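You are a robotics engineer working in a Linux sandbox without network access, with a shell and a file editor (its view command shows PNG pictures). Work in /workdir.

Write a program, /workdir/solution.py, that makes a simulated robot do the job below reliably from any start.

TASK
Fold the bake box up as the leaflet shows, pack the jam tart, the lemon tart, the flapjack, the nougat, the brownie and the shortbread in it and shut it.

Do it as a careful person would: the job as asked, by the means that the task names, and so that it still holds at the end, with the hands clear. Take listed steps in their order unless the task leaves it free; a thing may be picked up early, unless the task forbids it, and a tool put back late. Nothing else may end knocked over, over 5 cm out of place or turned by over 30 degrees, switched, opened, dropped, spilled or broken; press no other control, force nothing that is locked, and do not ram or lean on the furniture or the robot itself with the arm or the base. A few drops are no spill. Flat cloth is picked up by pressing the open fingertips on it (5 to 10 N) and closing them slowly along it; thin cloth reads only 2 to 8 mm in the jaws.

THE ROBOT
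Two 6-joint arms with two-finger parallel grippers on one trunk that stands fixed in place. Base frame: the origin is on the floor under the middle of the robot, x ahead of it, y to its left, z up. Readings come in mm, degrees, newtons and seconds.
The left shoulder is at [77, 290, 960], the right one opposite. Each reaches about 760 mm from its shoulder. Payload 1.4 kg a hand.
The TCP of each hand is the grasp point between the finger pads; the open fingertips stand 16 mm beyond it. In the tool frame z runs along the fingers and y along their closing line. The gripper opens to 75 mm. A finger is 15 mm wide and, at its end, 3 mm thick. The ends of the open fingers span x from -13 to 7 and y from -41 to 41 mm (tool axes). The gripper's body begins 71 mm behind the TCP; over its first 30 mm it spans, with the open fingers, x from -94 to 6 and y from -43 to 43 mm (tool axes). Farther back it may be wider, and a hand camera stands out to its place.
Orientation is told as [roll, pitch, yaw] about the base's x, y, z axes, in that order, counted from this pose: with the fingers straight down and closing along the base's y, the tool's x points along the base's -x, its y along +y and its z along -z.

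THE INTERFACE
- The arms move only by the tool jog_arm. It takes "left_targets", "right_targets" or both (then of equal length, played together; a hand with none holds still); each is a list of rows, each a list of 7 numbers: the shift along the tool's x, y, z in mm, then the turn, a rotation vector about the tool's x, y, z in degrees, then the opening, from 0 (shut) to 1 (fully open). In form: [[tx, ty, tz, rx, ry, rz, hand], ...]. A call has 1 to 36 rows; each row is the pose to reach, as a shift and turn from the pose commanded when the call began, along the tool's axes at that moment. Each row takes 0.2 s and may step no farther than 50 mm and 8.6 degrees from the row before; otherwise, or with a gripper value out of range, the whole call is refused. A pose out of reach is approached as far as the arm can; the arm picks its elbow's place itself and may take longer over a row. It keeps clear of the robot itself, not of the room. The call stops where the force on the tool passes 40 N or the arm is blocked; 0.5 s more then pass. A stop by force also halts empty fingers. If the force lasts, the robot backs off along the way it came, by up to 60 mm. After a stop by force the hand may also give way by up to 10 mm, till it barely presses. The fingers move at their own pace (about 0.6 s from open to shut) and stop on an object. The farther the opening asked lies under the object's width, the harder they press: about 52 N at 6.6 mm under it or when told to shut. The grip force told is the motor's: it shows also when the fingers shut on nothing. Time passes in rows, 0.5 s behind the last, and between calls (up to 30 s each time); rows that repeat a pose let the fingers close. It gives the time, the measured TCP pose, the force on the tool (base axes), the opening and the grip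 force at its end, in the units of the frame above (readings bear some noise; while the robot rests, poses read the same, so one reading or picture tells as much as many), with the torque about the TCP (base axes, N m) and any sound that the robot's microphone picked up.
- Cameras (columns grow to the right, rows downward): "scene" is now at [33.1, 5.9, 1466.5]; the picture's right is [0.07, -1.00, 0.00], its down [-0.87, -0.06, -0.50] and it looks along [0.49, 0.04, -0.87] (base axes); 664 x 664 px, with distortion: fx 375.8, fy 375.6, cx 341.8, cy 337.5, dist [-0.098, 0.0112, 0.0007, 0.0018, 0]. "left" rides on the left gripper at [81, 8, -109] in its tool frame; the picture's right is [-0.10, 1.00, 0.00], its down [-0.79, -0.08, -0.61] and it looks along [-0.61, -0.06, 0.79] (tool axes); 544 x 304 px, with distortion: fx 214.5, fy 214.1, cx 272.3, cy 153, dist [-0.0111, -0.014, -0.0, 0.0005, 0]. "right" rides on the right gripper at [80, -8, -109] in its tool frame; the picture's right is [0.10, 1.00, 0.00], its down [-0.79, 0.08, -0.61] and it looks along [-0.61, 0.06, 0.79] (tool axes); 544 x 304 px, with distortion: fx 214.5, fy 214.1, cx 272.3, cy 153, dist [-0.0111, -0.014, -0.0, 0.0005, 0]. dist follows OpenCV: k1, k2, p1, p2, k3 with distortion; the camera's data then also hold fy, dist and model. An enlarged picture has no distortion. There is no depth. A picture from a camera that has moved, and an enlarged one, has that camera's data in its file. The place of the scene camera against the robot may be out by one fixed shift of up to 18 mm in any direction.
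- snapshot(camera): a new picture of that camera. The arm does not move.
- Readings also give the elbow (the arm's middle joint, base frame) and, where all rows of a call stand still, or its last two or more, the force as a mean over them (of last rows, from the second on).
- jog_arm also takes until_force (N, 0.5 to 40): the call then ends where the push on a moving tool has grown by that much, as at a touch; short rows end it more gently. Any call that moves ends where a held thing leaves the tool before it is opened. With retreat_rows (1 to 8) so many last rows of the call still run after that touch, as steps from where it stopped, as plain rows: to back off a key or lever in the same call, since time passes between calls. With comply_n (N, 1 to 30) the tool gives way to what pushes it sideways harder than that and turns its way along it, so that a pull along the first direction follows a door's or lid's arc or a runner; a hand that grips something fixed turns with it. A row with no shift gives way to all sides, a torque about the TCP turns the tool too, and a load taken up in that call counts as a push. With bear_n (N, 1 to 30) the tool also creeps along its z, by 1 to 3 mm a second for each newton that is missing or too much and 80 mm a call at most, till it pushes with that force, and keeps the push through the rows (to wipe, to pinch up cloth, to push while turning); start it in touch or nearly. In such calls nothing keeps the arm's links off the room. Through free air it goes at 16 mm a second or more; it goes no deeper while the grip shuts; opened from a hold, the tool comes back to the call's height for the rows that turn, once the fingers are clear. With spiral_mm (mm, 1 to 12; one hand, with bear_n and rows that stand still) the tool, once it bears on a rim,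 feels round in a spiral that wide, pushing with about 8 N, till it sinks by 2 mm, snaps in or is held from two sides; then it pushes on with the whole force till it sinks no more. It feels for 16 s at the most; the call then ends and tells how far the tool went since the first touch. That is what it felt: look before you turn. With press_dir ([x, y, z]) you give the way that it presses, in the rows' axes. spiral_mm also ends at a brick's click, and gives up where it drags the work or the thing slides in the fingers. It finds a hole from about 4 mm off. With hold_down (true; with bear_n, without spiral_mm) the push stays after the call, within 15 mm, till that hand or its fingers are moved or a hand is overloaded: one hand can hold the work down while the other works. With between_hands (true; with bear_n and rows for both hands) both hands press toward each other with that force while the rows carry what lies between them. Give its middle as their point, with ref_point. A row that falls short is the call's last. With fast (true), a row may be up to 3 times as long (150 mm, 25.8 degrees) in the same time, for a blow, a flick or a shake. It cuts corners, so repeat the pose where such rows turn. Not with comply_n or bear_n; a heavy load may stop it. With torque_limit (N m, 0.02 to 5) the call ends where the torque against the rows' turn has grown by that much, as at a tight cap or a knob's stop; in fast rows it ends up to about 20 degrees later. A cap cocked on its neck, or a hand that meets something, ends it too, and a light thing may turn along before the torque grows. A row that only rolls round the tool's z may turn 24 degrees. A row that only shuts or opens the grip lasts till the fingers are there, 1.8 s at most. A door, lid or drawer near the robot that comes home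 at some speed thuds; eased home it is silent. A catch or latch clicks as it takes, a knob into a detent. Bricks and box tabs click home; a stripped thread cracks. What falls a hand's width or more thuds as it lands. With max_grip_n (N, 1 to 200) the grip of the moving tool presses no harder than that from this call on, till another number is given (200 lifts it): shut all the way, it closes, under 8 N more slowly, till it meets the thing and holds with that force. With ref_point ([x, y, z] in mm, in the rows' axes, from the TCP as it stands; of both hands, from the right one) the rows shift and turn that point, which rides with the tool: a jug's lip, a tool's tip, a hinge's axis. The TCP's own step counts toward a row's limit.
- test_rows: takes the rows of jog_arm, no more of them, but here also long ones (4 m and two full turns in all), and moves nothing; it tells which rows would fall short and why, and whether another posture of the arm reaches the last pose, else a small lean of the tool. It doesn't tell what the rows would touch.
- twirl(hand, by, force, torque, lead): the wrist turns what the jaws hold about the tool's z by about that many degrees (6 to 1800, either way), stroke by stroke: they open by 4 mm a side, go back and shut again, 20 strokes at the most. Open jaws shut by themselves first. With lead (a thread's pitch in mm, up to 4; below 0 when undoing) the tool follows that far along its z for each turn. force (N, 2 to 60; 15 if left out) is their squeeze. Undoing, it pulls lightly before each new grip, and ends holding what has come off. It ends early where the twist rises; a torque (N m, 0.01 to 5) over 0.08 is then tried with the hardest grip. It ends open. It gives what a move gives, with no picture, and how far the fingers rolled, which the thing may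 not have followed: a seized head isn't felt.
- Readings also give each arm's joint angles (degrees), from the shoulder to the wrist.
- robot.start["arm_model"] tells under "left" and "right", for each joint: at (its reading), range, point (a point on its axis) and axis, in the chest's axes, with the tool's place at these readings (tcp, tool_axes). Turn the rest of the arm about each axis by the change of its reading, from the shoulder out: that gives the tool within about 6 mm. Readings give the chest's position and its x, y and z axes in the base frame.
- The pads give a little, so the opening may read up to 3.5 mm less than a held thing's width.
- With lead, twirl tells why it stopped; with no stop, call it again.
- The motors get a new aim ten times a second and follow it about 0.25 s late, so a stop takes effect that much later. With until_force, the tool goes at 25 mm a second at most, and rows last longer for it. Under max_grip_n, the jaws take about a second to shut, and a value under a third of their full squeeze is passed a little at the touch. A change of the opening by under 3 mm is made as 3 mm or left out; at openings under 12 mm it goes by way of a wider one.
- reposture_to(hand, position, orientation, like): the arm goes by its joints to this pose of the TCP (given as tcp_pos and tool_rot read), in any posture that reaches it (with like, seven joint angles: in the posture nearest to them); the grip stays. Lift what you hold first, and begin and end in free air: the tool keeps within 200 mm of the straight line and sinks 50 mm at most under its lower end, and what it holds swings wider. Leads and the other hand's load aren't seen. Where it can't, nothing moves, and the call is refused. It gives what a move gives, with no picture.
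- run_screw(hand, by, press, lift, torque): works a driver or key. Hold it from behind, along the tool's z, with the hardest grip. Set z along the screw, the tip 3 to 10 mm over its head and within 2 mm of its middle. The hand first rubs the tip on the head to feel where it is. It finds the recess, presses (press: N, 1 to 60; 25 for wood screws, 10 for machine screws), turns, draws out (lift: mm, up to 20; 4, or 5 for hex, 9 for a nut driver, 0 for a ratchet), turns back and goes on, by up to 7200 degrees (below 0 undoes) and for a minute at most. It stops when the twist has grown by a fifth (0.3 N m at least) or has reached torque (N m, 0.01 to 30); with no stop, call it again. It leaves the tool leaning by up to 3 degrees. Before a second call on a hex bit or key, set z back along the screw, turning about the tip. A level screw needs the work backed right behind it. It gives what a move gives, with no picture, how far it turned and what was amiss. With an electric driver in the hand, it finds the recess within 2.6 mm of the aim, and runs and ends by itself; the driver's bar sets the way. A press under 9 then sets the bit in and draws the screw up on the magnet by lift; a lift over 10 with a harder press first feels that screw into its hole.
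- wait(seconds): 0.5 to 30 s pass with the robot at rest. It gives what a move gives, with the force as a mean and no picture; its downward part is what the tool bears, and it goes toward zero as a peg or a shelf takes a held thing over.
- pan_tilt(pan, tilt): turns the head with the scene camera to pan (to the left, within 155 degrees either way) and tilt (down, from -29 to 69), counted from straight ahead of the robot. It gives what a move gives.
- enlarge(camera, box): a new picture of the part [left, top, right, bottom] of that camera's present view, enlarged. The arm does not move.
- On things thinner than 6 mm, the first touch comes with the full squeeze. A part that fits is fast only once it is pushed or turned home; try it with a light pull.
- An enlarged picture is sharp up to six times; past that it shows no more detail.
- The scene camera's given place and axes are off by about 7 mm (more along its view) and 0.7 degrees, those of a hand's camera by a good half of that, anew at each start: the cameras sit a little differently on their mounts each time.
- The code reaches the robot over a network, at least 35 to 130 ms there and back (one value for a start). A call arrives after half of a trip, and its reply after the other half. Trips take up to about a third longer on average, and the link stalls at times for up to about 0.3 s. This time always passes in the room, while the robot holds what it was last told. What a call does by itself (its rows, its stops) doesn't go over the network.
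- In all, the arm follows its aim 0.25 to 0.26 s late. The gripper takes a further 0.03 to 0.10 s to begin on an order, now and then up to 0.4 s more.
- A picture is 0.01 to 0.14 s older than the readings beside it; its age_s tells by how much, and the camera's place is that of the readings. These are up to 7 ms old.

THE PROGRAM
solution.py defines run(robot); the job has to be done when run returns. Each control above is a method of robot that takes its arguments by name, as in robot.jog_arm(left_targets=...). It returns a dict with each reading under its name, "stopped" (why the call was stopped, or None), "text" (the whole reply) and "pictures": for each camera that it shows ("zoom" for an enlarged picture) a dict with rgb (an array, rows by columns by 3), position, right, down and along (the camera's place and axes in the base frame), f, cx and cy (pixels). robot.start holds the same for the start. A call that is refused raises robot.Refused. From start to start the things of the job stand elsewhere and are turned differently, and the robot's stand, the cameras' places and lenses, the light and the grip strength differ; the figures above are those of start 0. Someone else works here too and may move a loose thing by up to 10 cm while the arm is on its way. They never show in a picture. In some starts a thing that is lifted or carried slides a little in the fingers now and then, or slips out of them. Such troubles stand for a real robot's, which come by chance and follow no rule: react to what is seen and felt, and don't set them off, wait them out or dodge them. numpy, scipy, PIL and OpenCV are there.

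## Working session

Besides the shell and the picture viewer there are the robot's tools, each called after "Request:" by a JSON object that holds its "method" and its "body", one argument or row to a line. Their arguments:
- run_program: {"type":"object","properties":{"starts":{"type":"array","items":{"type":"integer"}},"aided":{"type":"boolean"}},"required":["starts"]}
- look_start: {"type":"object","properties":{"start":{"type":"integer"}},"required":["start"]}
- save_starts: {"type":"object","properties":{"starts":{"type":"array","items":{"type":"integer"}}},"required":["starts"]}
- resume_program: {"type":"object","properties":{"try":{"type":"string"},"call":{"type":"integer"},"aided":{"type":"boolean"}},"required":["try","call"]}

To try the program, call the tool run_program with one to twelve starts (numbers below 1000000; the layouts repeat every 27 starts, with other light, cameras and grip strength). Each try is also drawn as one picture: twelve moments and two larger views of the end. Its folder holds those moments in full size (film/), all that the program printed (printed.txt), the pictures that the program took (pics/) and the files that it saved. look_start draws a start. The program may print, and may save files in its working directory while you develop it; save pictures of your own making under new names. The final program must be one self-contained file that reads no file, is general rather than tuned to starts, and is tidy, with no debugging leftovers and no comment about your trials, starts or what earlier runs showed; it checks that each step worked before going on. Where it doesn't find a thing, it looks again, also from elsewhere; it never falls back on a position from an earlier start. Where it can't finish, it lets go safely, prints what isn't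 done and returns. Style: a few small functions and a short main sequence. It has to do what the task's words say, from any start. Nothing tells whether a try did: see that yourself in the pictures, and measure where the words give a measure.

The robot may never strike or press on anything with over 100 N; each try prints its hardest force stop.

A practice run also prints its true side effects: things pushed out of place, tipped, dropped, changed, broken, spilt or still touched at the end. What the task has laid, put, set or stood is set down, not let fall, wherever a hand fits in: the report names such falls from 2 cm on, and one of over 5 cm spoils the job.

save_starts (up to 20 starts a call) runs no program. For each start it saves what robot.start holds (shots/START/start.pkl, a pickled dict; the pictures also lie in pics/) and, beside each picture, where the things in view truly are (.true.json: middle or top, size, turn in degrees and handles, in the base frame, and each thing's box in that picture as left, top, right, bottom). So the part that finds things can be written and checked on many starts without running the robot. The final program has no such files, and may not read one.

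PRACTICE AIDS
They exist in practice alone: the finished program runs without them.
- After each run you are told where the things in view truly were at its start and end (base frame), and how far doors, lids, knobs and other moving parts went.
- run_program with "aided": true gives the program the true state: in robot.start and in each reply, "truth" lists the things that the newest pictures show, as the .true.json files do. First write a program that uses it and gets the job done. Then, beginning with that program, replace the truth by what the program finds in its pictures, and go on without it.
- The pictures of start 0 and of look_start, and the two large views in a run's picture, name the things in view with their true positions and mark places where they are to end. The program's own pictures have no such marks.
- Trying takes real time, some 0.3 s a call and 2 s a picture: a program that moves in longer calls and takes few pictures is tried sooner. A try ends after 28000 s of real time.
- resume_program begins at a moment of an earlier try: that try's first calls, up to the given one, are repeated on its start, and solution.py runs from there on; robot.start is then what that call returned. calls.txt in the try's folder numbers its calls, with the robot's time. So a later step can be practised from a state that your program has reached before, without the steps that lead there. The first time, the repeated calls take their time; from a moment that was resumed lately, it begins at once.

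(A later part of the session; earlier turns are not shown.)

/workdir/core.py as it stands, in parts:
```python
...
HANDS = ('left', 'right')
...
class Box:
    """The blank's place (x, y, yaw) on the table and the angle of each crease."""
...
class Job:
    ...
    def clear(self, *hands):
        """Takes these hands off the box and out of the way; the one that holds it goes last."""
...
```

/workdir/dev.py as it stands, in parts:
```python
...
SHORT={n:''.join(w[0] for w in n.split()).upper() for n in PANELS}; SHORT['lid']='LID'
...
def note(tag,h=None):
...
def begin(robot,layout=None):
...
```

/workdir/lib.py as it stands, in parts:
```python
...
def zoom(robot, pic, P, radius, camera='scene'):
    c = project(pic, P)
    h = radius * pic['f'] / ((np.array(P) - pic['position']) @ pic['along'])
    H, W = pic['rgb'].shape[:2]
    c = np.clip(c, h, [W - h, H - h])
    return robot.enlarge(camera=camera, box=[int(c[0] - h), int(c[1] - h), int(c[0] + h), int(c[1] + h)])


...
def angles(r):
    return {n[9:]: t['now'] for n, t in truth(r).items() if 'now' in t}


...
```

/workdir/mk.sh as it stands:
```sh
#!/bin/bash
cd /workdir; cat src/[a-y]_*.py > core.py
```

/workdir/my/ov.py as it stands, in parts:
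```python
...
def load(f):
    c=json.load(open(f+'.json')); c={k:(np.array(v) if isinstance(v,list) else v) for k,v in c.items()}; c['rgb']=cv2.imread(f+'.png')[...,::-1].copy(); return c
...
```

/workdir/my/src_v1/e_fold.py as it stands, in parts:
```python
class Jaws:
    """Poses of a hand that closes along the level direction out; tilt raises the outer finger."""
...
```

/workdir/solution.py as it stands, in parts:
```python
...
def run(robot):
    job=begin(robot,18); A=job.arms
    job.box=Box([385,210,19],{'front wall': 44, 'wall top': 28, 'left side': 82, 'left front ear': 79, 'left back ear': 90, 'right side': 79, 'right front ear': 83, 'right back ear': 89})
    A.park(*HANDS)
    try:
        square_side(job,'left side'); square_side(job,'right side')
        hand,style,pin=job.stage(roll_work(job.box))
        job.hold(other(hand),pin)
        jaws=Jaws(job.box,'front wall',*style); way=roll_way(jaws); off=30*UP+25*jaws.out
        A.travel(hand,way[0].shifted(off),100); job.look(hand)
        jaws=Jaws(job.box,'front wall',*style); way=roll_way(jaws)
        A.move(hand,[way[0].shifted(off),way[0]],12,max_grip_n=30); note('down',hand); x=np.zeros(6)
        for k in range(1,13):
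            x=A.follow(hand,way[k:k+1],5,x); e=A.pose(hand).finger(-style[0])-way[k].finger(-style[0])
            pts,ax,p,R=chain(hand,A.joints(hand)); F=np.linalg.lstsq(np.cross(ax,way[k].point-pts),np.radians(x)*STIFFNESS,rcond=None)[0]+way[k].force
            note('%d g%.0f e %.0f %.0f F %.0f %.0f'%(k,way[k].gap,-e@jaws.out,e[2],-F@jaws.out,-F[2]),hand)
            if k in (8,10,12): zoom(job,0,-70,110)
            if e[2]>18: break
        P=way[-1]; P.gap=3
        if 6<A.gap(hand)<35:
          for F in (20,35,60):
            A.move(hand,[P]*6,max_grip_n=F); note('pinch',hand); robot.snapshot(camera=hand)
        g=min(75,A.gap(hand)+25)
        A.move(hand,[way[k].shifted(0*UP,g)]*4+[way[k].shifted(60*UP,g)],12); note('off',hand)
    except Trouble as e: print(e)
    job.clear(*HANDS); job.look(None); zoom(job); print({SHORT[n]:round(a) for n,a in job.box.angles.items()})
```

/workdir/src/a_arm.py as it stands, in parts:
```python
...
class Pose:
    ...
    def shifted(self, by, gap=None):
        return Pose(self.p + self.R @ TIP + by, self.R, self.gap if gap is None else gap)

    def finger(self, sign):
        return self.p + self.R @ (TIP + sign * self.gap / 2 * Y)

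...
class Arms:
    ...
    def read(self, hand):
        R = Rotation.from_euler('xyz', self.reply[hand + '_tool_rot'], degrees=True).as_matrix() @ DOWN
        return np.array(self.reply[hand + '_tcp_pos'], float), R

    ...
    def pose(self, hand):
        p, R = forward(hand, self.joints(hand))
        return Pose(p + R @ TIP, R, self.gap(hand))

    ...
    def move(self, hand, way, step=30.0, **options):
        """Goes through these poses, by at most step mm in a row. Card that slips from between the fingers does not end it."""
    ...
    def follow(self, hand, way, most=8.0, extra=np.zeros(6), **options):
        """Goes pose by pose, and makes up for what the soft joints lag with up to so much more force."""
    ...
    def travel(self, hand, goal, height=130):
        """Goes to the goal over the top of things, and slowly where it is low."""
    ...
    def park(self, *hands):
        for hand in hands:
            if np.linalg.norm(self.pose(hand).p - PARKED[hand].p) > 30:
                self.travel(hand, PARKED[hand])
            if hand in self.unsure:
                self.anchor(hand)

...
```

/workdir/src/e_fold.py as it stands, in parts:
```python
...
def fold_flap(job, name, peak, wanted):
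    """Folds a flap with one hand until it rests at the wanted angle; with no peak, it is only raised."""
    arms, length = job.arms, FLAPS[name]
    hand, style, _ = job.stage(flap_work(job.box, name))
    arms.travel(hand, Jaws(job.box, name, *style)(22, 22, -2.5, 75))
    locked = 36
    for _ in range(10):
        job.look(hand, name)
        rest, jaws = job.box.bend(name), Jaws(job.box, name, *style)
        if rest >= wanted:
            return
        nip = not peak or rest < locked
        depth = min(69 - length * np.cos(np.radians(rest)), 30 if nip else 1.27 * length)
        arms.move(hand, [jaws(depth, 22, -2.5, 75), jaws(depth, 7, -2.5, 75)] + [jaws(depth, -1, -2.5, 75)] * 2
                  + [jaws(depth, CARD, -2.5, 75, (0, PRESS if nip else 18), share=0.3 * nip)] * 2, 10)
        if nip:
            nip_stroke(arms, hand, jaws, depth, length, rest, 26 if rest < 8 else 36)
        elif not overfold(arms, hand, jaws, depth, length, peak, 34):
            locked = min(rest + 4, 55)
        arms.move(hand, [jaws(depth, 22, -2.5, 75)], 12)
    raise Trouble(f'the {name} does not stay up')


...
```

View /workdir/my/v.jpg

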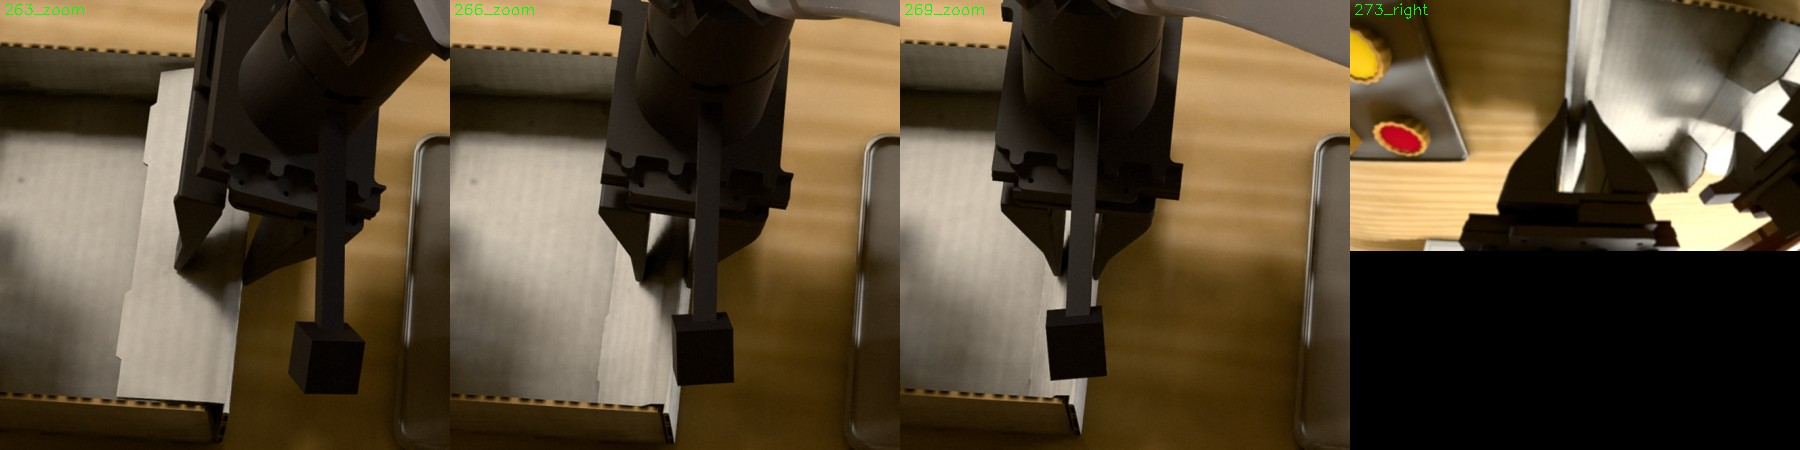

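Request:
{"method": "resume_program", "body": {
  "try": "049_start18",
  "call": 184,
  "aided": true
}}

```text
start 18: the program ran to its end; ended at 637 s after 56 calls; force stops 0; side effects: none; picture: runs/052_start18/film.png
truly, at the start (base frame, mm): bake box middle [405.0, 189.0, 741.0], turned -89.0 degrees; jam tart middle [385.0, -54.0, 752.0], turned -176.0 degrees; bake box inside top [407.0, 189.0, 743.0], turned -89.0 degrees; lemon tart middle [309.0, -53.0, 752.0], turned 172.0 degrees; flapjack middle [384.0, -129.0, 753.0], turned -177.0 degrees; nougat middle [308.0, -128.0, 754.0], turned 176.0 degrees; brownie middle [383.0, -204.0, 754.0], turned -173.0 degrees; shortbread middle [307.0, -203.0, 752.0], turned 174.0 degrees; baking tray middle [346.0, -129.0, 744.0], turned 179.0 degrees; bake box right front ear middle [304.0, 72.0, 741.0], turned to -0.0 degrees (shut 90.0, open 0.0); bake box front wall middle [305.0, 187.0, 741.0], turned to -0.0 degrees (shut 90.0, open 0.0); bake box right side middle [407.0, 73.0, 741.0], turned to 0.0 degrees (shut 90.0, open 0.0); bake box wall top middle [278.0, 186.0, 741.0], turned to -0.0 degrees (shut 90.0, open 0.0); bake box inner wall middle [251.0, 186.0, 741.0], turned to 0.0 degrees (shut 90.0, open 0.0); bake box right back ear middle [507.0, 75.0, 741.0], turned to 0.0 degrees (shut 90.0, open 0.0); bake box left front ear middle [300.0, 302.0, 741.0], turned to -0.0 degrees (shut 90.0, open 0.0)
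truly, at the end (base frame, mm): bake box middle [331.0, 152.0, 741.0], turned 0.0 degrees; jam tart middle [385.0, -54.0, 752.0], turned -176.0 degrees; bake box inside top [331.0, 153.0, 743.0], turned 0.0 degrees; lemon tart middle [309.0, -53.0, 752.0], turned 172.0 degrees; flapjack middle [384.0, -129.0, 753.0], turned -177.0 degrees; nougat middle [308.0, -128.0, 754.0], turned 176.0 degrees; brownie middle [383.0, -204.0, 754.0], turned -173.0 degrees; shortbread middle [307.0, -203.0, 752.0], turned 174.0 degrees; bake box lid flap middle [331.0, 437.0, 742.0], turned to 0.0 degrees (shut 90.0, open 0.0); bake box left lid wing middle [226.0, 350.0, 742.0], turned to 0.1 degrees (shut 90.0, open 0.0); bake box lid middle [331.0, 347.0, 742.0], turned to -0.1 degrees (shut 90.0, open 0.0); bake box left back ear middle [265.0, 225.0, 766.0], turned to 89.5 degrees (shut 90.0, open 0.0); bake box back wall middle [331.0, 252.0, 742.0], turned to 0.1 degrees (shut 90.0, open 0.0); bake box right lid wing middle [436.0, 350.0, 742.0], turned to 0.1 degrees (shut 90.0, open 0.0); bake box right back ear middle [397.0, 225.0, 767.0], turned to 88.9 degrees (shut 90.0, open 0.0); bake box left side middle [238.0, 152.0, 765.0], turned to 88.4 degrees (shut 90.0, open 0.0)
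truly, parts that move: bake box right front ear turns from 90 (shut) to 0 (open) degrees: -0 at the start, -0 to 93 on the way, 84.1 at the end; bake box front wall turns from 90 (shut) to 0 (open) degrees: -0 at the start, -0 to 89.1 on the way, 51.1 at the end; bake box right side turns from 90 (shut) to 0 (open) degrees: 0 at the start, 0 to 92 on the way, 86 at the end; bake box wall top turns from 90 (shut) to 0 (open) degrees: -0 at the start, -0 to 96.9 on the way, 55.9 at the end; bake box inner wall turns from 90 (shut) to 0 (open) degrees: 0 at the start, -1.4 to 69.7 on the way, 37.6 at the end; bake box right back ear turns from 90 (shut) to 0 (open) degrees: 0 at the start, 0 to 89.1 on the way, 88.9 at the end; bake box left front ear turns from 90 (shut) to 0 (open) degrees: -0 at the start, -0 to 90.3 on the way, 86 at the end; bake box lid flap turns from 90 (shut) to 0 (open) degrees: 0 at the start, 0 to 0 on the way, 0 at the end
545 plan 25 left ('left side', -1, 0) LBE 90 RBE 89 LS 82 [385 210  19   0] 
551   look [-1.9  1.7  0.3] LFE 79 FW 44 WT 28  
556   squared LS 92 LFE 89 [390 212  19   0] g 2.8 f 13
558   look LS 88 LFE 85  
558 plan 25 left ('right side', 1, 0)   
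561   look [-0.9 -0.3 -0.9] RS 79 RFE 83  
566   squared RS 92 RFE 89 FW 42 [388 211  19   0] g 2.8 f 13
568   look RS 86 RFE 83  
568 plan -2 -> 25 [array([330., 150.,   0.]), 'left', ('right side', 1, 0)]   
571   look [-2.2  1.1 -0.8]   
580   slid RS 88 [334 152   0   1] g 2.3 f 27
582   look RS 86  
582 plan 25 right (-1, 0, 0)   
597   look [-2.7 -1.6 -2. ]   
599 down   g 21.2 f 0
600 1 g20 e 2 2 F -0 -0 WT 34 FW 49  g 21.2 f 0
601 2 g20 e -0 0 F -0 -0 IW 2 WT 45 FW 66 LFE 87 RFE 86  g 21.2 f 0
602 3 g51 e 2 2 F 0 1 IW 4 WT 53 FW 78 RFE 88  g 50.8 f 0
603 4 g57 e 0 1 F 0 2 WT 64 IW 6  g 57.0 f 1
604 5 g55 e 0 -1 F -1 2 WT 75 IW 9 FW 80 LFE 88 RFE 90  g 54.3 f 1
606 6 g50 e 0 -1 F -1 3 WT 83 IW 11 FW 82 LFE 90 RFE 93  g 50.4 f 2
607 7 g43 e -3 2 F 2 6 WT 93 RFE 90  g 43.5 f 1
608 STOP stopped in row 1 (right hand): the held thing left the tool; the commanded pose is now the WT 83 IW 35 [334 154   0   0] g 36.8 f 5
609 8 g37 e -1 8 F 5 9   g 36.8 f 5
611 STOP stopped in row 3 (right hand): the held thing left the tool; the commanded pose is now the WT 96 IW 43 FW 88 [335 159   1   0] g 29.7 f 3
612 9 g30 e 5 3 F 1 6   g 29.7 f 4
614 STOP stopped in row 3 (right hand): the held thing left the tool; the commanded pose is now the IW 55 [335 162   1   0] g 23.0 f 4
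614 10 g23 e 8 5 F -1 4   g 23.0 f 4
616 11 g15 e 10 7 F -1 5 IW 62  g 18.6 f 32
617 12 g8 e 17 9 F -2 3   g 18.9 f 32
618 pinch   g 18.9 f 22
620 pinch WT 95 IW 65  g 18.4 f 31
622 pinch WT 91 IW 70  g 17.7 f 55
625 off IW 38 WT 56 FW 51 LFE 86 RFE 84 [331 152   0   0] g 43.0 f 0
636   look   
{'B': 0, 'FW': 42, 'WT': 28, 'IW': -1, 'BW': 0, 'LID': 0, 'LF': 0, 'LS': 88, 'LFE': 84, 'LBE': 90, 'LLW': 0, 'RS': 86, 'RFE': 83, 'RBE': 89, 'RLW': 0}
```

```bash
cd /workdir; python3 - <<'EOF'
s=open('solution.py').read()
a=s.index("        for k in range(1,13):"); b=s.index("    except Trouble")
s=s[:a]+'''        for k in range(1,8):
            x=A.follow(hand,way[k:k+1],5,x); e=A.pose(hand).finger(-style[0])-way[k].finger(-style[0])
            note('%d g%.0f e %.0f %.0f'%(k,way[k].gap,-e@jaws.out,e[2]),hand)
        for P in (jaws(40,29,-18,48,(0,7)),jaws(39,18,-8,44,(0,9)),jaws(35,8,0,39,(0,11)),jaws(32,CARD,0,34,(0,14))):
            A.move(hand,[P,P],10); e=A.pose(hand).finger(-style[0])-P.finger(-style[0]); note('e %.0f %.0f'%(-e@jaws.out,e[2]),hand)
        zoom(job,0,-70,110)
        for g,F in ((24,20),(16,25),(10,35),(3,45),(0,60)):
            P=jaws(-1.4,CARD,0,max(g,9.5),(0,5),finger=1); P.gap=g
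            A.move(hand,[P]*5,max_grip_n=F); e=A.pose(hand).p-P.p; note('pinch e %.0f %.0f'%(-e@jaws.out,e[2]),hand)
        zoom(job,0,-70,110); robot.snapshot(camera=hand)
        g=min(75,A.gap(hand)+20); P=jaws(3.3,6,0,g,finger=0)
        A.move(hand,[P]*4+[P.shifted(70*UP)],12); note('off',hand)
'''+s[b:]
open('solution.py','w').write(s)
EOF
```

```text
(no output)
```

Request:
{"method": "resume_program", "body": {
  "try": "049_start18",
  "call": 184,
  "aided": true
}}

```text
start 18: the program ran to its end; ended at 639 s after 50 calls; force stops 0; side effects: none; picture: runs/053_start18/film.png
truly, at the start (base frame, mm): bake box middle [405.0, 189.0, 741.0], turned -89.0 degrees; jam tart middle [385.0, -54.0, 752.0], turned -176.0 degrees; bake box inside top [407.0, 189.0, 743.0], turned -89.0 degrees; lemon tart middle [309.0, -53.0, 752.0], turned 172.0 degrees; flapjack middle [384.0, -129.0, 753.0], turned -177.0 degrees; nougat middle [308.0, -128.0, 754.0], turned 176.0 degrees; brownie middle [383.0, -204.0, 754.0], turned -173.0 degrees; shortbread middle [307.0, -203.0, 752.0], turned 174.0 degrees; baking tray middle [346.0, -129.0, 744.0], turned 179.0 degrees; bake box right front ear middle [304.0, 72.0, 741.0], turned to -0.0 degrees (shut 90.0, open 0.0); bake box front wall middle [305.0, 187.0, 741.0], turned to -0.0 degrees (shut 90.0, open 0.0); bake box right side middle [407.0, 73.0, 741.0], turned to 0.0 degrees (shut 90.0, open 0.0); bake box wall top middle [278.0, 186.0, 741.0], turned to -0.0 degrees (shut 90.0, open 0.0); bake box inner wall middle [251.0, 186.0, 741.0], turned to 0.0 degrees (shut 90.0, open 0.0); bake box right back ear middle [507.0, 75.0, 741.0], turned to 0.0 degrees (shut 90.0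, open 0.0); bake box left front ear middle [300.0, 302.0, 741.0], turned to -0.0 degrees (shut 90.0, open 0.0)
truly, at the end (base frame, mm): bake box middle [334.0, 153.0, 742.0], turned 0.0 degrees; jam tart middle [385.0, -54.0, 752.0], turned -176.0 degrees; bake box inside top [334.0, 155.0, 743.0], turned 0.0 degrees; lemon tart middle [309.0, -53.0, 752.0], turned 172.0 degrees; flapjack middle [384.0, -129.0, 753.0], turned -177.0 degrees; nougat middle [308.0, -128.0, 754.0], turned 176.0 degrees; brownie middle [383.0, -204.0, 754.0], turned -173.0 degrees; shortbread middle [307.0, -203.0, 752.0], turned 174.0 degrees; bake box lid flap middle [333.0, 439.0, 742.0], turned to 0.0 degrees (shut 90.0, open 0.0); bake box left lid wing middle [228.0, 351.0, 742.0], turned to 0.1 degrees (shut 90.0, open 0.0); bake box lid middle [333.0, 348.0, 741.0], turned to 0.1 degrees (shut 90.0, open 0.0); bake box left back ear middle [268.0, 226.0, 765.0], turned to 89.6 degrees (shut 90.0, open 0.0); bake box back wall middle [333.0, 253.0, 742.0], turned to -0.2 degrees (shut 90.0, open 0.0); bake box right lid wing middle [438.0, 352.0, 742.0], turned to 0.2 degrees (shut 90.0, open 0.0); bake box right back ear middle [399.0, 227.0, 766.0], turned to 89.0 degrees (shut 90.0, open 0.0); bake box left side middle [242.0, 153.0, 765.0], turned to 90.1 degrees (shut 90.0, open 0.0)
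truly, parts that move: bake box right front ear turns from 90 (shut) to 0 (open) degrees: -0 at the start, -0 to 93.2 on the way, 89.6 at the end; bake box front wall turns from 90 (shut) to 0 (open) degrees: -0 at the start, -0 to 89.9 on the way, 89.5 at the end; bake box right side turns from 90 (shut) to 0 (open) degrees: 0 at the start, 0 to 92 on the way, 88.7 at the end; bake box wall top turns from 90 (shut) to 0 (open) degrees: -0 at the start, -0 to 97.4 on the way, 77.7 at the end; bake box inner wall turns from 90 (shut) to 0 (open) degrees: 0 at the start, -1.4 to 108.9 on the way, 101.3 at the end; bake box right back ear turns from 90 (shut) to 0 (open) degrees: 0 at the start, 0 to 89.1 on the way, 89 at the end; bake box left front ear turns from 90 (shut) to 0 (open) degrees: -0 at the start, -0 to 90.4 on the way, 89.6 at the end; bake box lid flap turns from 90 (shut) to 0 (open) degrees: 0 at the start, 0 to 0 on the way, 0 at the end
545 plan 25 left ('left side', -1, 0) LBE 90 RBE 89 LS 82 [385 210  19   0] 
551   look [-1.6  1.2  0.2] LFE 79 FW 44 WT 28  
556   squared LS 92 LFE 89 [392 212  19   0] g 2.8 f 13
558   look LS 88 LFE 85  
558 plan 25 left ('right side', 1, 0)   
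561   look [-0.3  0.8 -0.8] RS 79 RFE 83  
566   squared RS 92 RFE 89 FW 43 [390 211  19   0] g 2.8 f 13
568   look RS 86 RFE 83  
568 plan -3 -> 25 [array([330., 150.,   0.]), 'left', ('right side', 1, 0)]   
571   look [-2.1 -0.6 -0.3]   
580   slid RS 88 [333 153   0   1] g 2.3 f 26
582   look RS 86  
582 plan 25 right (-1, 0, 0)   
598   look [-2.2 -0.7 -3.1]   
600 down   g 20.0 f 0
601 1 g20 e 1 0 WT 34 FW 50  g 20.0 f 0
602 2 g20 e -1 -0 IW 2 WT 45 FW 66 LFE 87 RFE 86  g 20.0 f 0
603 3 g51 e 0 1 WT 52 IW 4 FW 78 RFE 88  g 50.6 f 0
604 4 g57 e 1 -0 WT 64 IW 6 FW 80 LFE 88  g 56.8 f 1
606 5 g55 e -0 -1 WT 74 IW 10  g 54.1 f 2
607 6 g50 e 0 -1 WT 82 FW 84 LFE 90 RFE 93  g 50.4 f 2
608 7 g43 e -2 -1 WT 94 IW 12 FW 87  g 43.0 f 1
610 e -2 -6 IW 33 WT 97 RFE 90  g 49.5 f 1
611 e -2 -12 IW 40 LS 90  g 43.9 f 1
612 e 1 -4 IW 43  g 38.6 f 0
614 e 3 0   g 37.5 f 30
616 pinch e 3 1 IW 53 FW 88  g 31.5 f 19
618 pinch e 5 1 IW 60  g 26.7 f 22
620 pinch e 4 2 IW 82 WT 83  g 20.2 f 28
621 pinch e -1 2 IW 109 WT 71  g 8.7 f 36
623 pinch e 0 2   g 8.5 f 35
626 off WT 78 IW 101  g 28.5 f 0
639   look   
{'B': 0, 'FW': 42, 'WT': 28, 'IW': -1, 'BW': 0, 'LID': 0, 'LF': 0, 'LS': 90, 'LFE': 84, 'LBE': 90, 'LLW': 0, 'RS': 86, 'RFE': 83, 'RBE': 89, 'RLW': 0}
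```

```bash
cd /workdir; tail -3 runs/053_start18/calls.txt; cp solution.py my/exp_roll.py; cat > solution.py <<'EOF'
import sys; sys.path.insert(0,'/workdir')
from dev import *
def run(robot):
    job=begin(robot,18); A=job.arms
    job.box=Box([334,153,0],{'front wall': 90, 'wall top': 80, 'inner wall':100, 'left side': 90, 'left front ear': 90, 'left back ear': 90, 'right side': 89, 'right front ear': 90, 'right back ear': 89})
    A.park(*HANDS); hand='right'
    try:
        jaws=Jaws(job.box,'front wall',-1,0,0)
        A.travel(hand,jaws(6,70,0,0,finger=0)); job.look(hand)
        A.move(hand,[jaws(6,48,0,0,finger=0)]*2,10)
        for F in (8,16,24,32):
            A.move(hand,[jaws(6,49,0,0,(0,F),finger=0)]*4,10); note('top %d'%F,hand); print([l for l in A.reply['text'].split('\n') if not l.startswith(('left_','right_','chest','time','head'))],[k for k in A.reply if not k.startswith(('left_','right_'))]); job.look(hand)
        zoom(job,0,-70,110)
        A.move(hand,[jaws(6,49,0,0,finger=0),jaws(6,75,0,0,finger=0)],10); job.look(hand)
        job.clear(hand); job.look(None); zoom(job)
        for name,peak,want in (('lid flap',165,96),('left lid wing',155,86),('right lid wing',155,86)):
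            try: fold_flap(job,name,peak,want)
            except Trouble as e: print(e)
    except Trouble as e: print(e)
    job.clear(*HANDS); job.look(None); zoom(job,0,100,250); print({SHORT[n]:round(a) for n,a in job.box.angles.items()})
EOF
sed -i 's/    for _ in range(10):\n        job.look/X/' src/e_fold.py; python3 - <<'EOF'
s=open('/workdir/src/e_fold.py').read()
s=s.replace("    for _ in range(10):\n        job.look(hand, name)","    for _ in range(6):\n        job.look(hand, name)")
open('/workdir/src/e_fold.py','w').write(s)
EOF
./mk.sh
```

```text
232 639.0 s jog_arm
233 639.1 s snapshot
234 639.2 s enlarge
```

Request:
{"method": "resume_program", "body": {
  "try": "053_start18",
  "call": 234,
  "aided": true
}}

```text
start 18: the program ran to its end; ended at 873 s after 105 calls; force stops 0; side effects: none; picture: runs/054_start18/film.png
truly, at the start (base frame, mm): bake box middle [405.0, 189.0, 741.0], turned -89.0 degrees; jam tart middle [385.0, -54.0, 752.0], turned -176.0 degrees; bake box inside top [407.0, 189.0, 743.0], turned -89.0 degrees; lemon tart middle [309.0, -53.0, 752.0], turned 172.0 degrees; flapjack middle [384.0, -129.0, 753.0], turned -177.0 degrees; nougat middle [308.0, -128.0, 754.0], turned 176.0 degrees; brownie middle [383.0, -204.0, 754.0], turned -173.0 degrees; shortbread middle [307.0, -203.0, 752.0], turned 174.0 degrees; baking tray middle [346.0, -129.0, 744.0], turned 179.0 degrees; bake box right front ear middle [304.0, 72.0, 741.0], turned to -0.0 degrees (shut 90.0, open 0.0); bake box front wall middle [305.0, 187.0, 741.0], turned to -0.0 degrees (shut 90.0, open 0.0); bake box right side middle [407.0, 73.0, 741.0], turned to 0.0 degrees (shut 90.0, open 0.0); bake box wall top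 middle [278.0, 186.0, 741.0], turned to -0.0 degrees (shut 90.0, open 0.0); bake box inner wall middle [251.0, 186.0, 741.0], turned to 0.0 degrees (shut 90.0, open 0.0); bake box right back ear middle [507.0, 75.0, 741.0], turned to 0.0 degrees (shut 90.0, open 0.0); bake box left front ear middle [300.0, 302.0, 741.0], turned to -0.0 degrees (shut 90.0, open 0.0)
truly, at the end (base frame, mm): bake box middle [307.0, 206.0, 742.0], turned -29.0 degrees; jam tart middle [385.0, -54.0, 752.0], turned -176.0 degrees; bake box inside top [308.0, 208.0, 743.0], turned -29.0 degrees; lemon tart middle [309.0, -53.0, 752.0], turned 172.0 degrees; flapjack middle [384.0, -129.0, 753.0], turned -177.0 degrees; nougat middle [308.0, -128.0, 754.0], turned 176.0 degrees; brownie middle [383.0, -204.0, 754.0], turned -173.0 degrees; shortbread middle [307.0, -203.0, 752.0], turned 174.0 degrees; bake box left lid wing middle [327.0, 421.0, 759.0], turned to 93.9 degrees (shut 90.0, open 0.0); bake box left back ear middle [286.0, 302.0, 765.0], turned to 89.5 degrees (shut 90.0, open 0.0); bake box lid flap middle [434.0, 437.0, 760.0], turned to 101.2 degrees (shut 90.0, open 0.0); bake box left side middle [227.0, 250.0, 765.0], turned to 90.0 degrees (shut 90.0, open 0.0); bake box lid middle [401.0, 377.0, 741.0], turned to 0.0 degrees (shut 90.0, open 0.0); bake box back wall middle [356.0, 294.0, 742.0], turned to -0.0 degrees (shut 90.0, open 0.0); bake box right back ear middle [400.0, 239.0, 765.0], turned to 88.9 degrees (shut 90.0, open 0.0); bake box right lid wing middle [477.0, 339.0, 759.0], turned to 95.9 degrees (shut 90.0, open 0.0)
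truly, parts that move: bake box right front ear turns from 90 (shut) to 0 (open) degrees: -0 at the start, -0 to 93.2 on the way, 89.6 at the end; bake box front wall turns from 90 (shut) to 0 (open) degrees: -0 at the start, -0 to 90 on the way, 89.4 at the end; bake box right side turns from 90 (shut) to 0 (open) degrees: 0 at the start, 0 to 92 on the way, 89.7 at the end; bake box wall top turns from 90 (shut) to 0 (open) degrees: -0 at the start, -0 to 97.4 on the way, 94.6 at the end; bake box inner wall turns from 90 (shut) to 0 (open) degrees: 0 at the start, -1.4 to 108.9 on the way, 84.5 at the end; bake box right back ear turns from 90 (shut) to 0 (open) degrees: 0 at the start, 0 to 89.1 on the way, 88.9 at the end; bake box left front ear turns from 90 (shut) to 0 (open) degrees: -0 at the start, -0 to 90.4 on the way, 89.6 at the end; bake box lid flap turns from 90 (shut) to 0 (open) degrees: 0 at the start, 0 to 172 on the way, 101.2 at the end
0 top 8 WT 81 IW 98  g 0.0 f 38
["right joints allow a turn about the tool's z of: [60.0, -170.0]"] ['stopped', 'text', 'time_s', "right joints allow a turn about the tool's z of", 'chest position', 'chest axes', 'head pan, tilt', 'truth', 'pictures']
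650   look   
652 top 16 WT 89 IW 90  g 0.0 f 39
["right joints allow a turn about the tool's z of: [60.0, -170.0]"] ['stopped', 'text', 'time_s', "right joints allow a turn about the tool's z of", 'chest position', 'chest axes', 'head pan, tilt', 'truth', 'pictures']
652   look   
654 top 24 WT 95 IW 84  g 0.0 f 39
["right joints allow a turn about the tool's z of: [60.0, -170.0]"] ['stopped', 'text', 'time_s', "right joints allow a turn about the tool's z of", 'chest position', 'chest axes', 'head pan, tilt', 'truth', 'pictures']
654   look   
655 top 32   g 0.0 f 39
["right joints allow a turn about the tool's z of: [60.0, -170.0]"] ['stopped', 'text', 'time_s', "right joints allow a turn about the tool's z of", 'chest position', 'chest axes', 'head pan, tilt', 'truth', 'pictures']
655   look   
660   look   
665   look RBE 89  
665 plan 25 left (1, 0, 0)   
669   look [-1.1 -1.  -1.5]   
679   stroke 34.0/30.0 chord 65.5 LF 5  g 55.9 f 0
682   look   
692   stroke 34.0/30.0 chord 63.8 LF 52 [334 155   0   0] g 61.4 f 7
695   look LF 25  
705   stroke 33.9/30.0 chord 47.4 LF 108  g 38.4 f 0
708   look LF 58  
722   over 18.6 [1.1, 0.9, 29.4] LF 172 [334 157   0   0] g 17.9 f 0
725   look LF 101  
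725 plan -12 -> 21 [array([310., 210., -30.]), 'left', ('right side', 1, 0)]   
732   look [-1.6  0.6 -2.6]   
740   slid  [312 207 -30   1] g 2.8 f 8
742   look   
742 plan 20 left (1, -10, 0)   
753   look [-2.7  0.8 -1.6]   
763   stroke 33.3/30.0 chord 65.0 LLW 13 [310 208 -30   0] g 55.2 f 0
766   look   
776   stroke 29.0/30.0 chord 51.6 LLW 75 [308 208 -29   0] g 44.4 f 6
780   look LLW 39  
795   over 21.4 [-1.1, 2.6, 29.1] LLW 160  g 20.7 f 0
799   look LLW 94  
799 plan 21 left (-1, 10, 0)   
804   look [-2.4 -0.2 -2.5]   
815   stroke 30.3/30.0 chord 62.8 RLW 7  g 55.4 f 0
819   look   
829   stroke 25.5/30.0 chord 57.5 RLW 50  g 49.5 f 3
834   look RLW 24  
844   stroke 29.3/30.0 chord 43.7 RLW 106 [309 206 -29   0] g 35.2 f 0
848   look RLW 57  
863   over 25.6 [5.2, -1.0, 24.1] RLW 163  g 24.6 f 0
868   look RLW 96 [307 206 -29   0] 
873   look   
{'B': 0, 'FW': 89, 'WT': 95, 'IW': 84, 'BW': 0, 'LID': 0, 'LF': 101, 'LS': 90, 'LFE': 90, 'LBE': 90, 'LLW': 94, 'RS': 90, 'RFE': 90, 'RBE': 89, 'RLW': 96}
```

```bash
cd /workdir; ls shots | tr '\n' ' '; ls shots/0 shots/0/pics; cat > my/lay.py <<'EOF'
import json,glob,numpy as np
def layout(s):
    T={}
    for f in sorted(glob.glob(f'/workdir/shots/{s}/pics/*.true.json')):
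        d=json.load(open(f))
        for t in (d if isinstance(d,list) else d['things']): T[t['name']]=t
    return T
if __name__=='__main__':
    for s in range(27):
        T=layout(s); b=T['bake box']; t=T['baking tray']
        print(s,[round(x) for x in (*b['centre'][:2],b['yaw'])],[round(x) for x in (*t['centre'][:2],t['yaw'])],[(n,[round(x) for x in v['centre']]) for n,v in T.items() if not n.startswith('bak') and n not in('jam tart','lemon tart','flapjack','nougat','brownie','shortbread')])
EOF
python3 my/lay.py; ./mont.py 54 'pics/*zoom.png@-3:' -w 450 -c 3
```

```text
0 1 10 11 12 13 14 15 16 17 18 19 2 20 21 22 23 24 25 26 27 28 29 3 4 5 6 7 8 9 shots/0:
pics
start.pkl

shots/0/pics:
000_left.json
000_left.png
000_left.true.json
000_right.json
000_right.png
000_right.true.json
000_scene.json
000_scene.png
000_scene.true.json
/workdir/runs/054_start18 3Traceback (most recent call last):
  File "/workdir/my/lay.py", line 10, in <module>
    T=layout(s); b=T['bake box']; t=T['baking tray']
                                    ~^^^^^^^^^^^^^^^
KeyError: 'baking tray'
```

View /workdir/my/v.jpg

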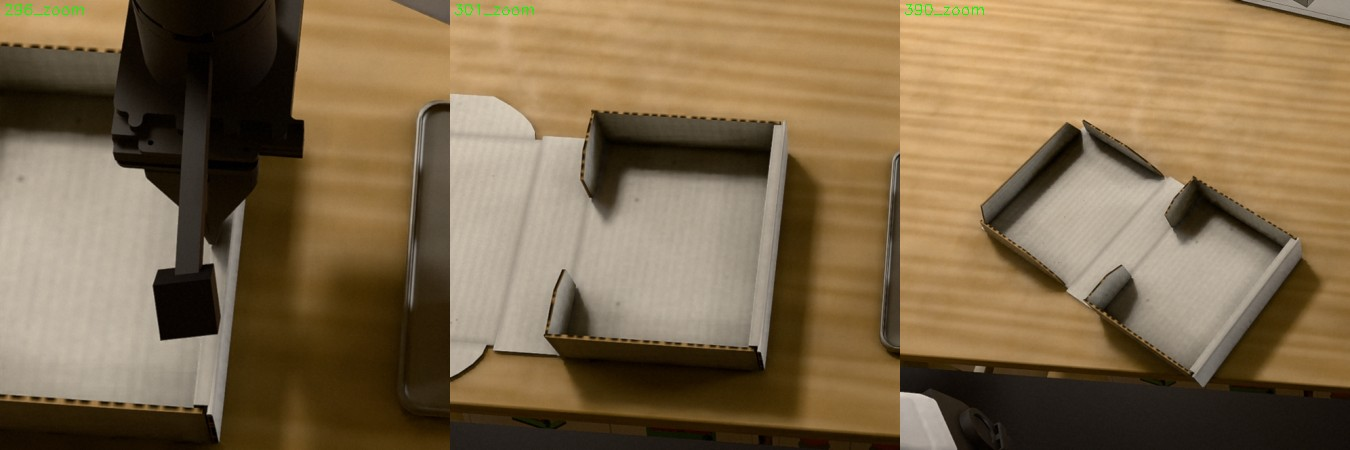

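```bash
cd /workdir; cat > my/lay.py <<'EOF'
import json,glob,numpy as np
FOOD=('jam tart','lemon tart','flapjack','nougat','brownie','shortbread')
def layout(s):
    T={}
    for f in sorted(glob.glob(f'/workdir/shots/{s}/pics/*.true.json')):
        d=json.load(open(f))
        for t in (d if isinstance(d,list) else d['things']): T[t['name']]=t
    return T
if __name__=='__main__':
    for s in range(27):
        T=layout(s); f=lambda n:[round(x) for x in (*T[n]['centre'][:2],T[n]['yaw'])] if n in T else None
        P=np.array([T[n]['centre'][:2] for n in FOOD if n in T])
        print(s,f('bake box'),f('baking tray'),len(P),P.min(0),P.max(0),[(n,f(n)) for n,v in T.items() if not n.startswith('bak') and n not in FOOD])
EOF
python3 my/lay.py; python3 - <<'EOF'
import cv2,numpy as np
ims=[cv2.resize(cv2.imread(f'/workdir/shots/{s}/pics/000_scene.png'),(330,330),interpolation=cv2.INTER_AREA) for s in range(27)]
for s,im in enumerate(ims): cv2.putText(im,str(s),(3,16),0,.6,(0,255,0),2)
ims+=[ims[0]*0]*3
cv2.imwrite('/workdir/my/v.jpg',np.vstack([np.hstack(ims[i:i+6]) for i in range(0,30,6)]))
EOF
```

```text
0 [484, 207, -30] None 6 [ 346. -256.] [ 514. -117.] []
1 [486, 248, -9] None 6 [ 431. -186.] [598. -63.] []
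2 [393, 192, 7] [414, -180, -143] 6 [ 339. -263.] [489. -97.] []
3 [417, 239, -98] [367, -101, -31] 6 [ 296. -185.] [439. -17.] []
4 [462, 114, -40] None 6 [ 385. -348.] [ 506. -181.] []
5 [499, 242, -39] None 6 [ 486. -190.] [621. -22.] []
6 [559, 244, 32] None 6 [ 459. -269.] [ 580. -103.] []
7 [506, 220, 11] None 6 [ 516. -256.] [638. -90.] []
8 [478, 137, -43] None 6 [ 442. -313.] [ 587. -145.] []
9 [374, 188, -71] None 6 [ 424. -114.] [574. -37.] []
10 [517, 205, -11] [421, -223, 106] 6 [ 338. -281.] [ 504. -165.] []
11 [394, 178, -37] [506, -182, -168] 6 [ 454. -263.] [ 558. -101.] []
12 [469, 206, 51] [514, -189, 138] 6 [ 435. -270.] [ 593. -108.] []
13 [485, 149, -37] [522, -206, 36] 6 [ 447. -289.] [ 597. -123.] []
14 [415, 113, -61] None 6 [ 442. -321.] [ 591. -154.] []
15 [397, 143, -72] [439, -162, -63] 6 [ 355. -231.] [523. -94.] []
16 [517, 256, -24] [557, -176, -10] 6 [ 507. -257.] [607. -96.] []
17 [397, 229, -106] [372, -129, -81] 6 [ 292. -178.] [452. -80.] []
18 [405, 189, -89] [346, -129, 179] 6 [ 307. -204.] [385. -53.] []
19 [422, 251, -122] [402, -81, 24] 6 [ 337. -165.] [468.   3.] []
20 [447, 318, -27] None 6 [ 355. -126.] [436.  26.] []
21 [297, 150, -28] [275, -171, 172] 6 [ 228. -250.] [323. -91.] []
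22 [335, 365, -68] None 6 [380. -93.] [536.  -5.] []
23 [453, 111, 4] None 6 [ 493. -321.] [ 650. -159.] []
24 [287, 206, -101] [299, -83, 177] 6 [ 256. -160.] [341.  -5.] []
25 [348, 329, -21] [319, -44, 28] 6 [ 251. -128.] [388.  40.] []
26 [345, 235, -15] [272, -96, -5] 6 [ 228. -173.] [316. -18.] []
```

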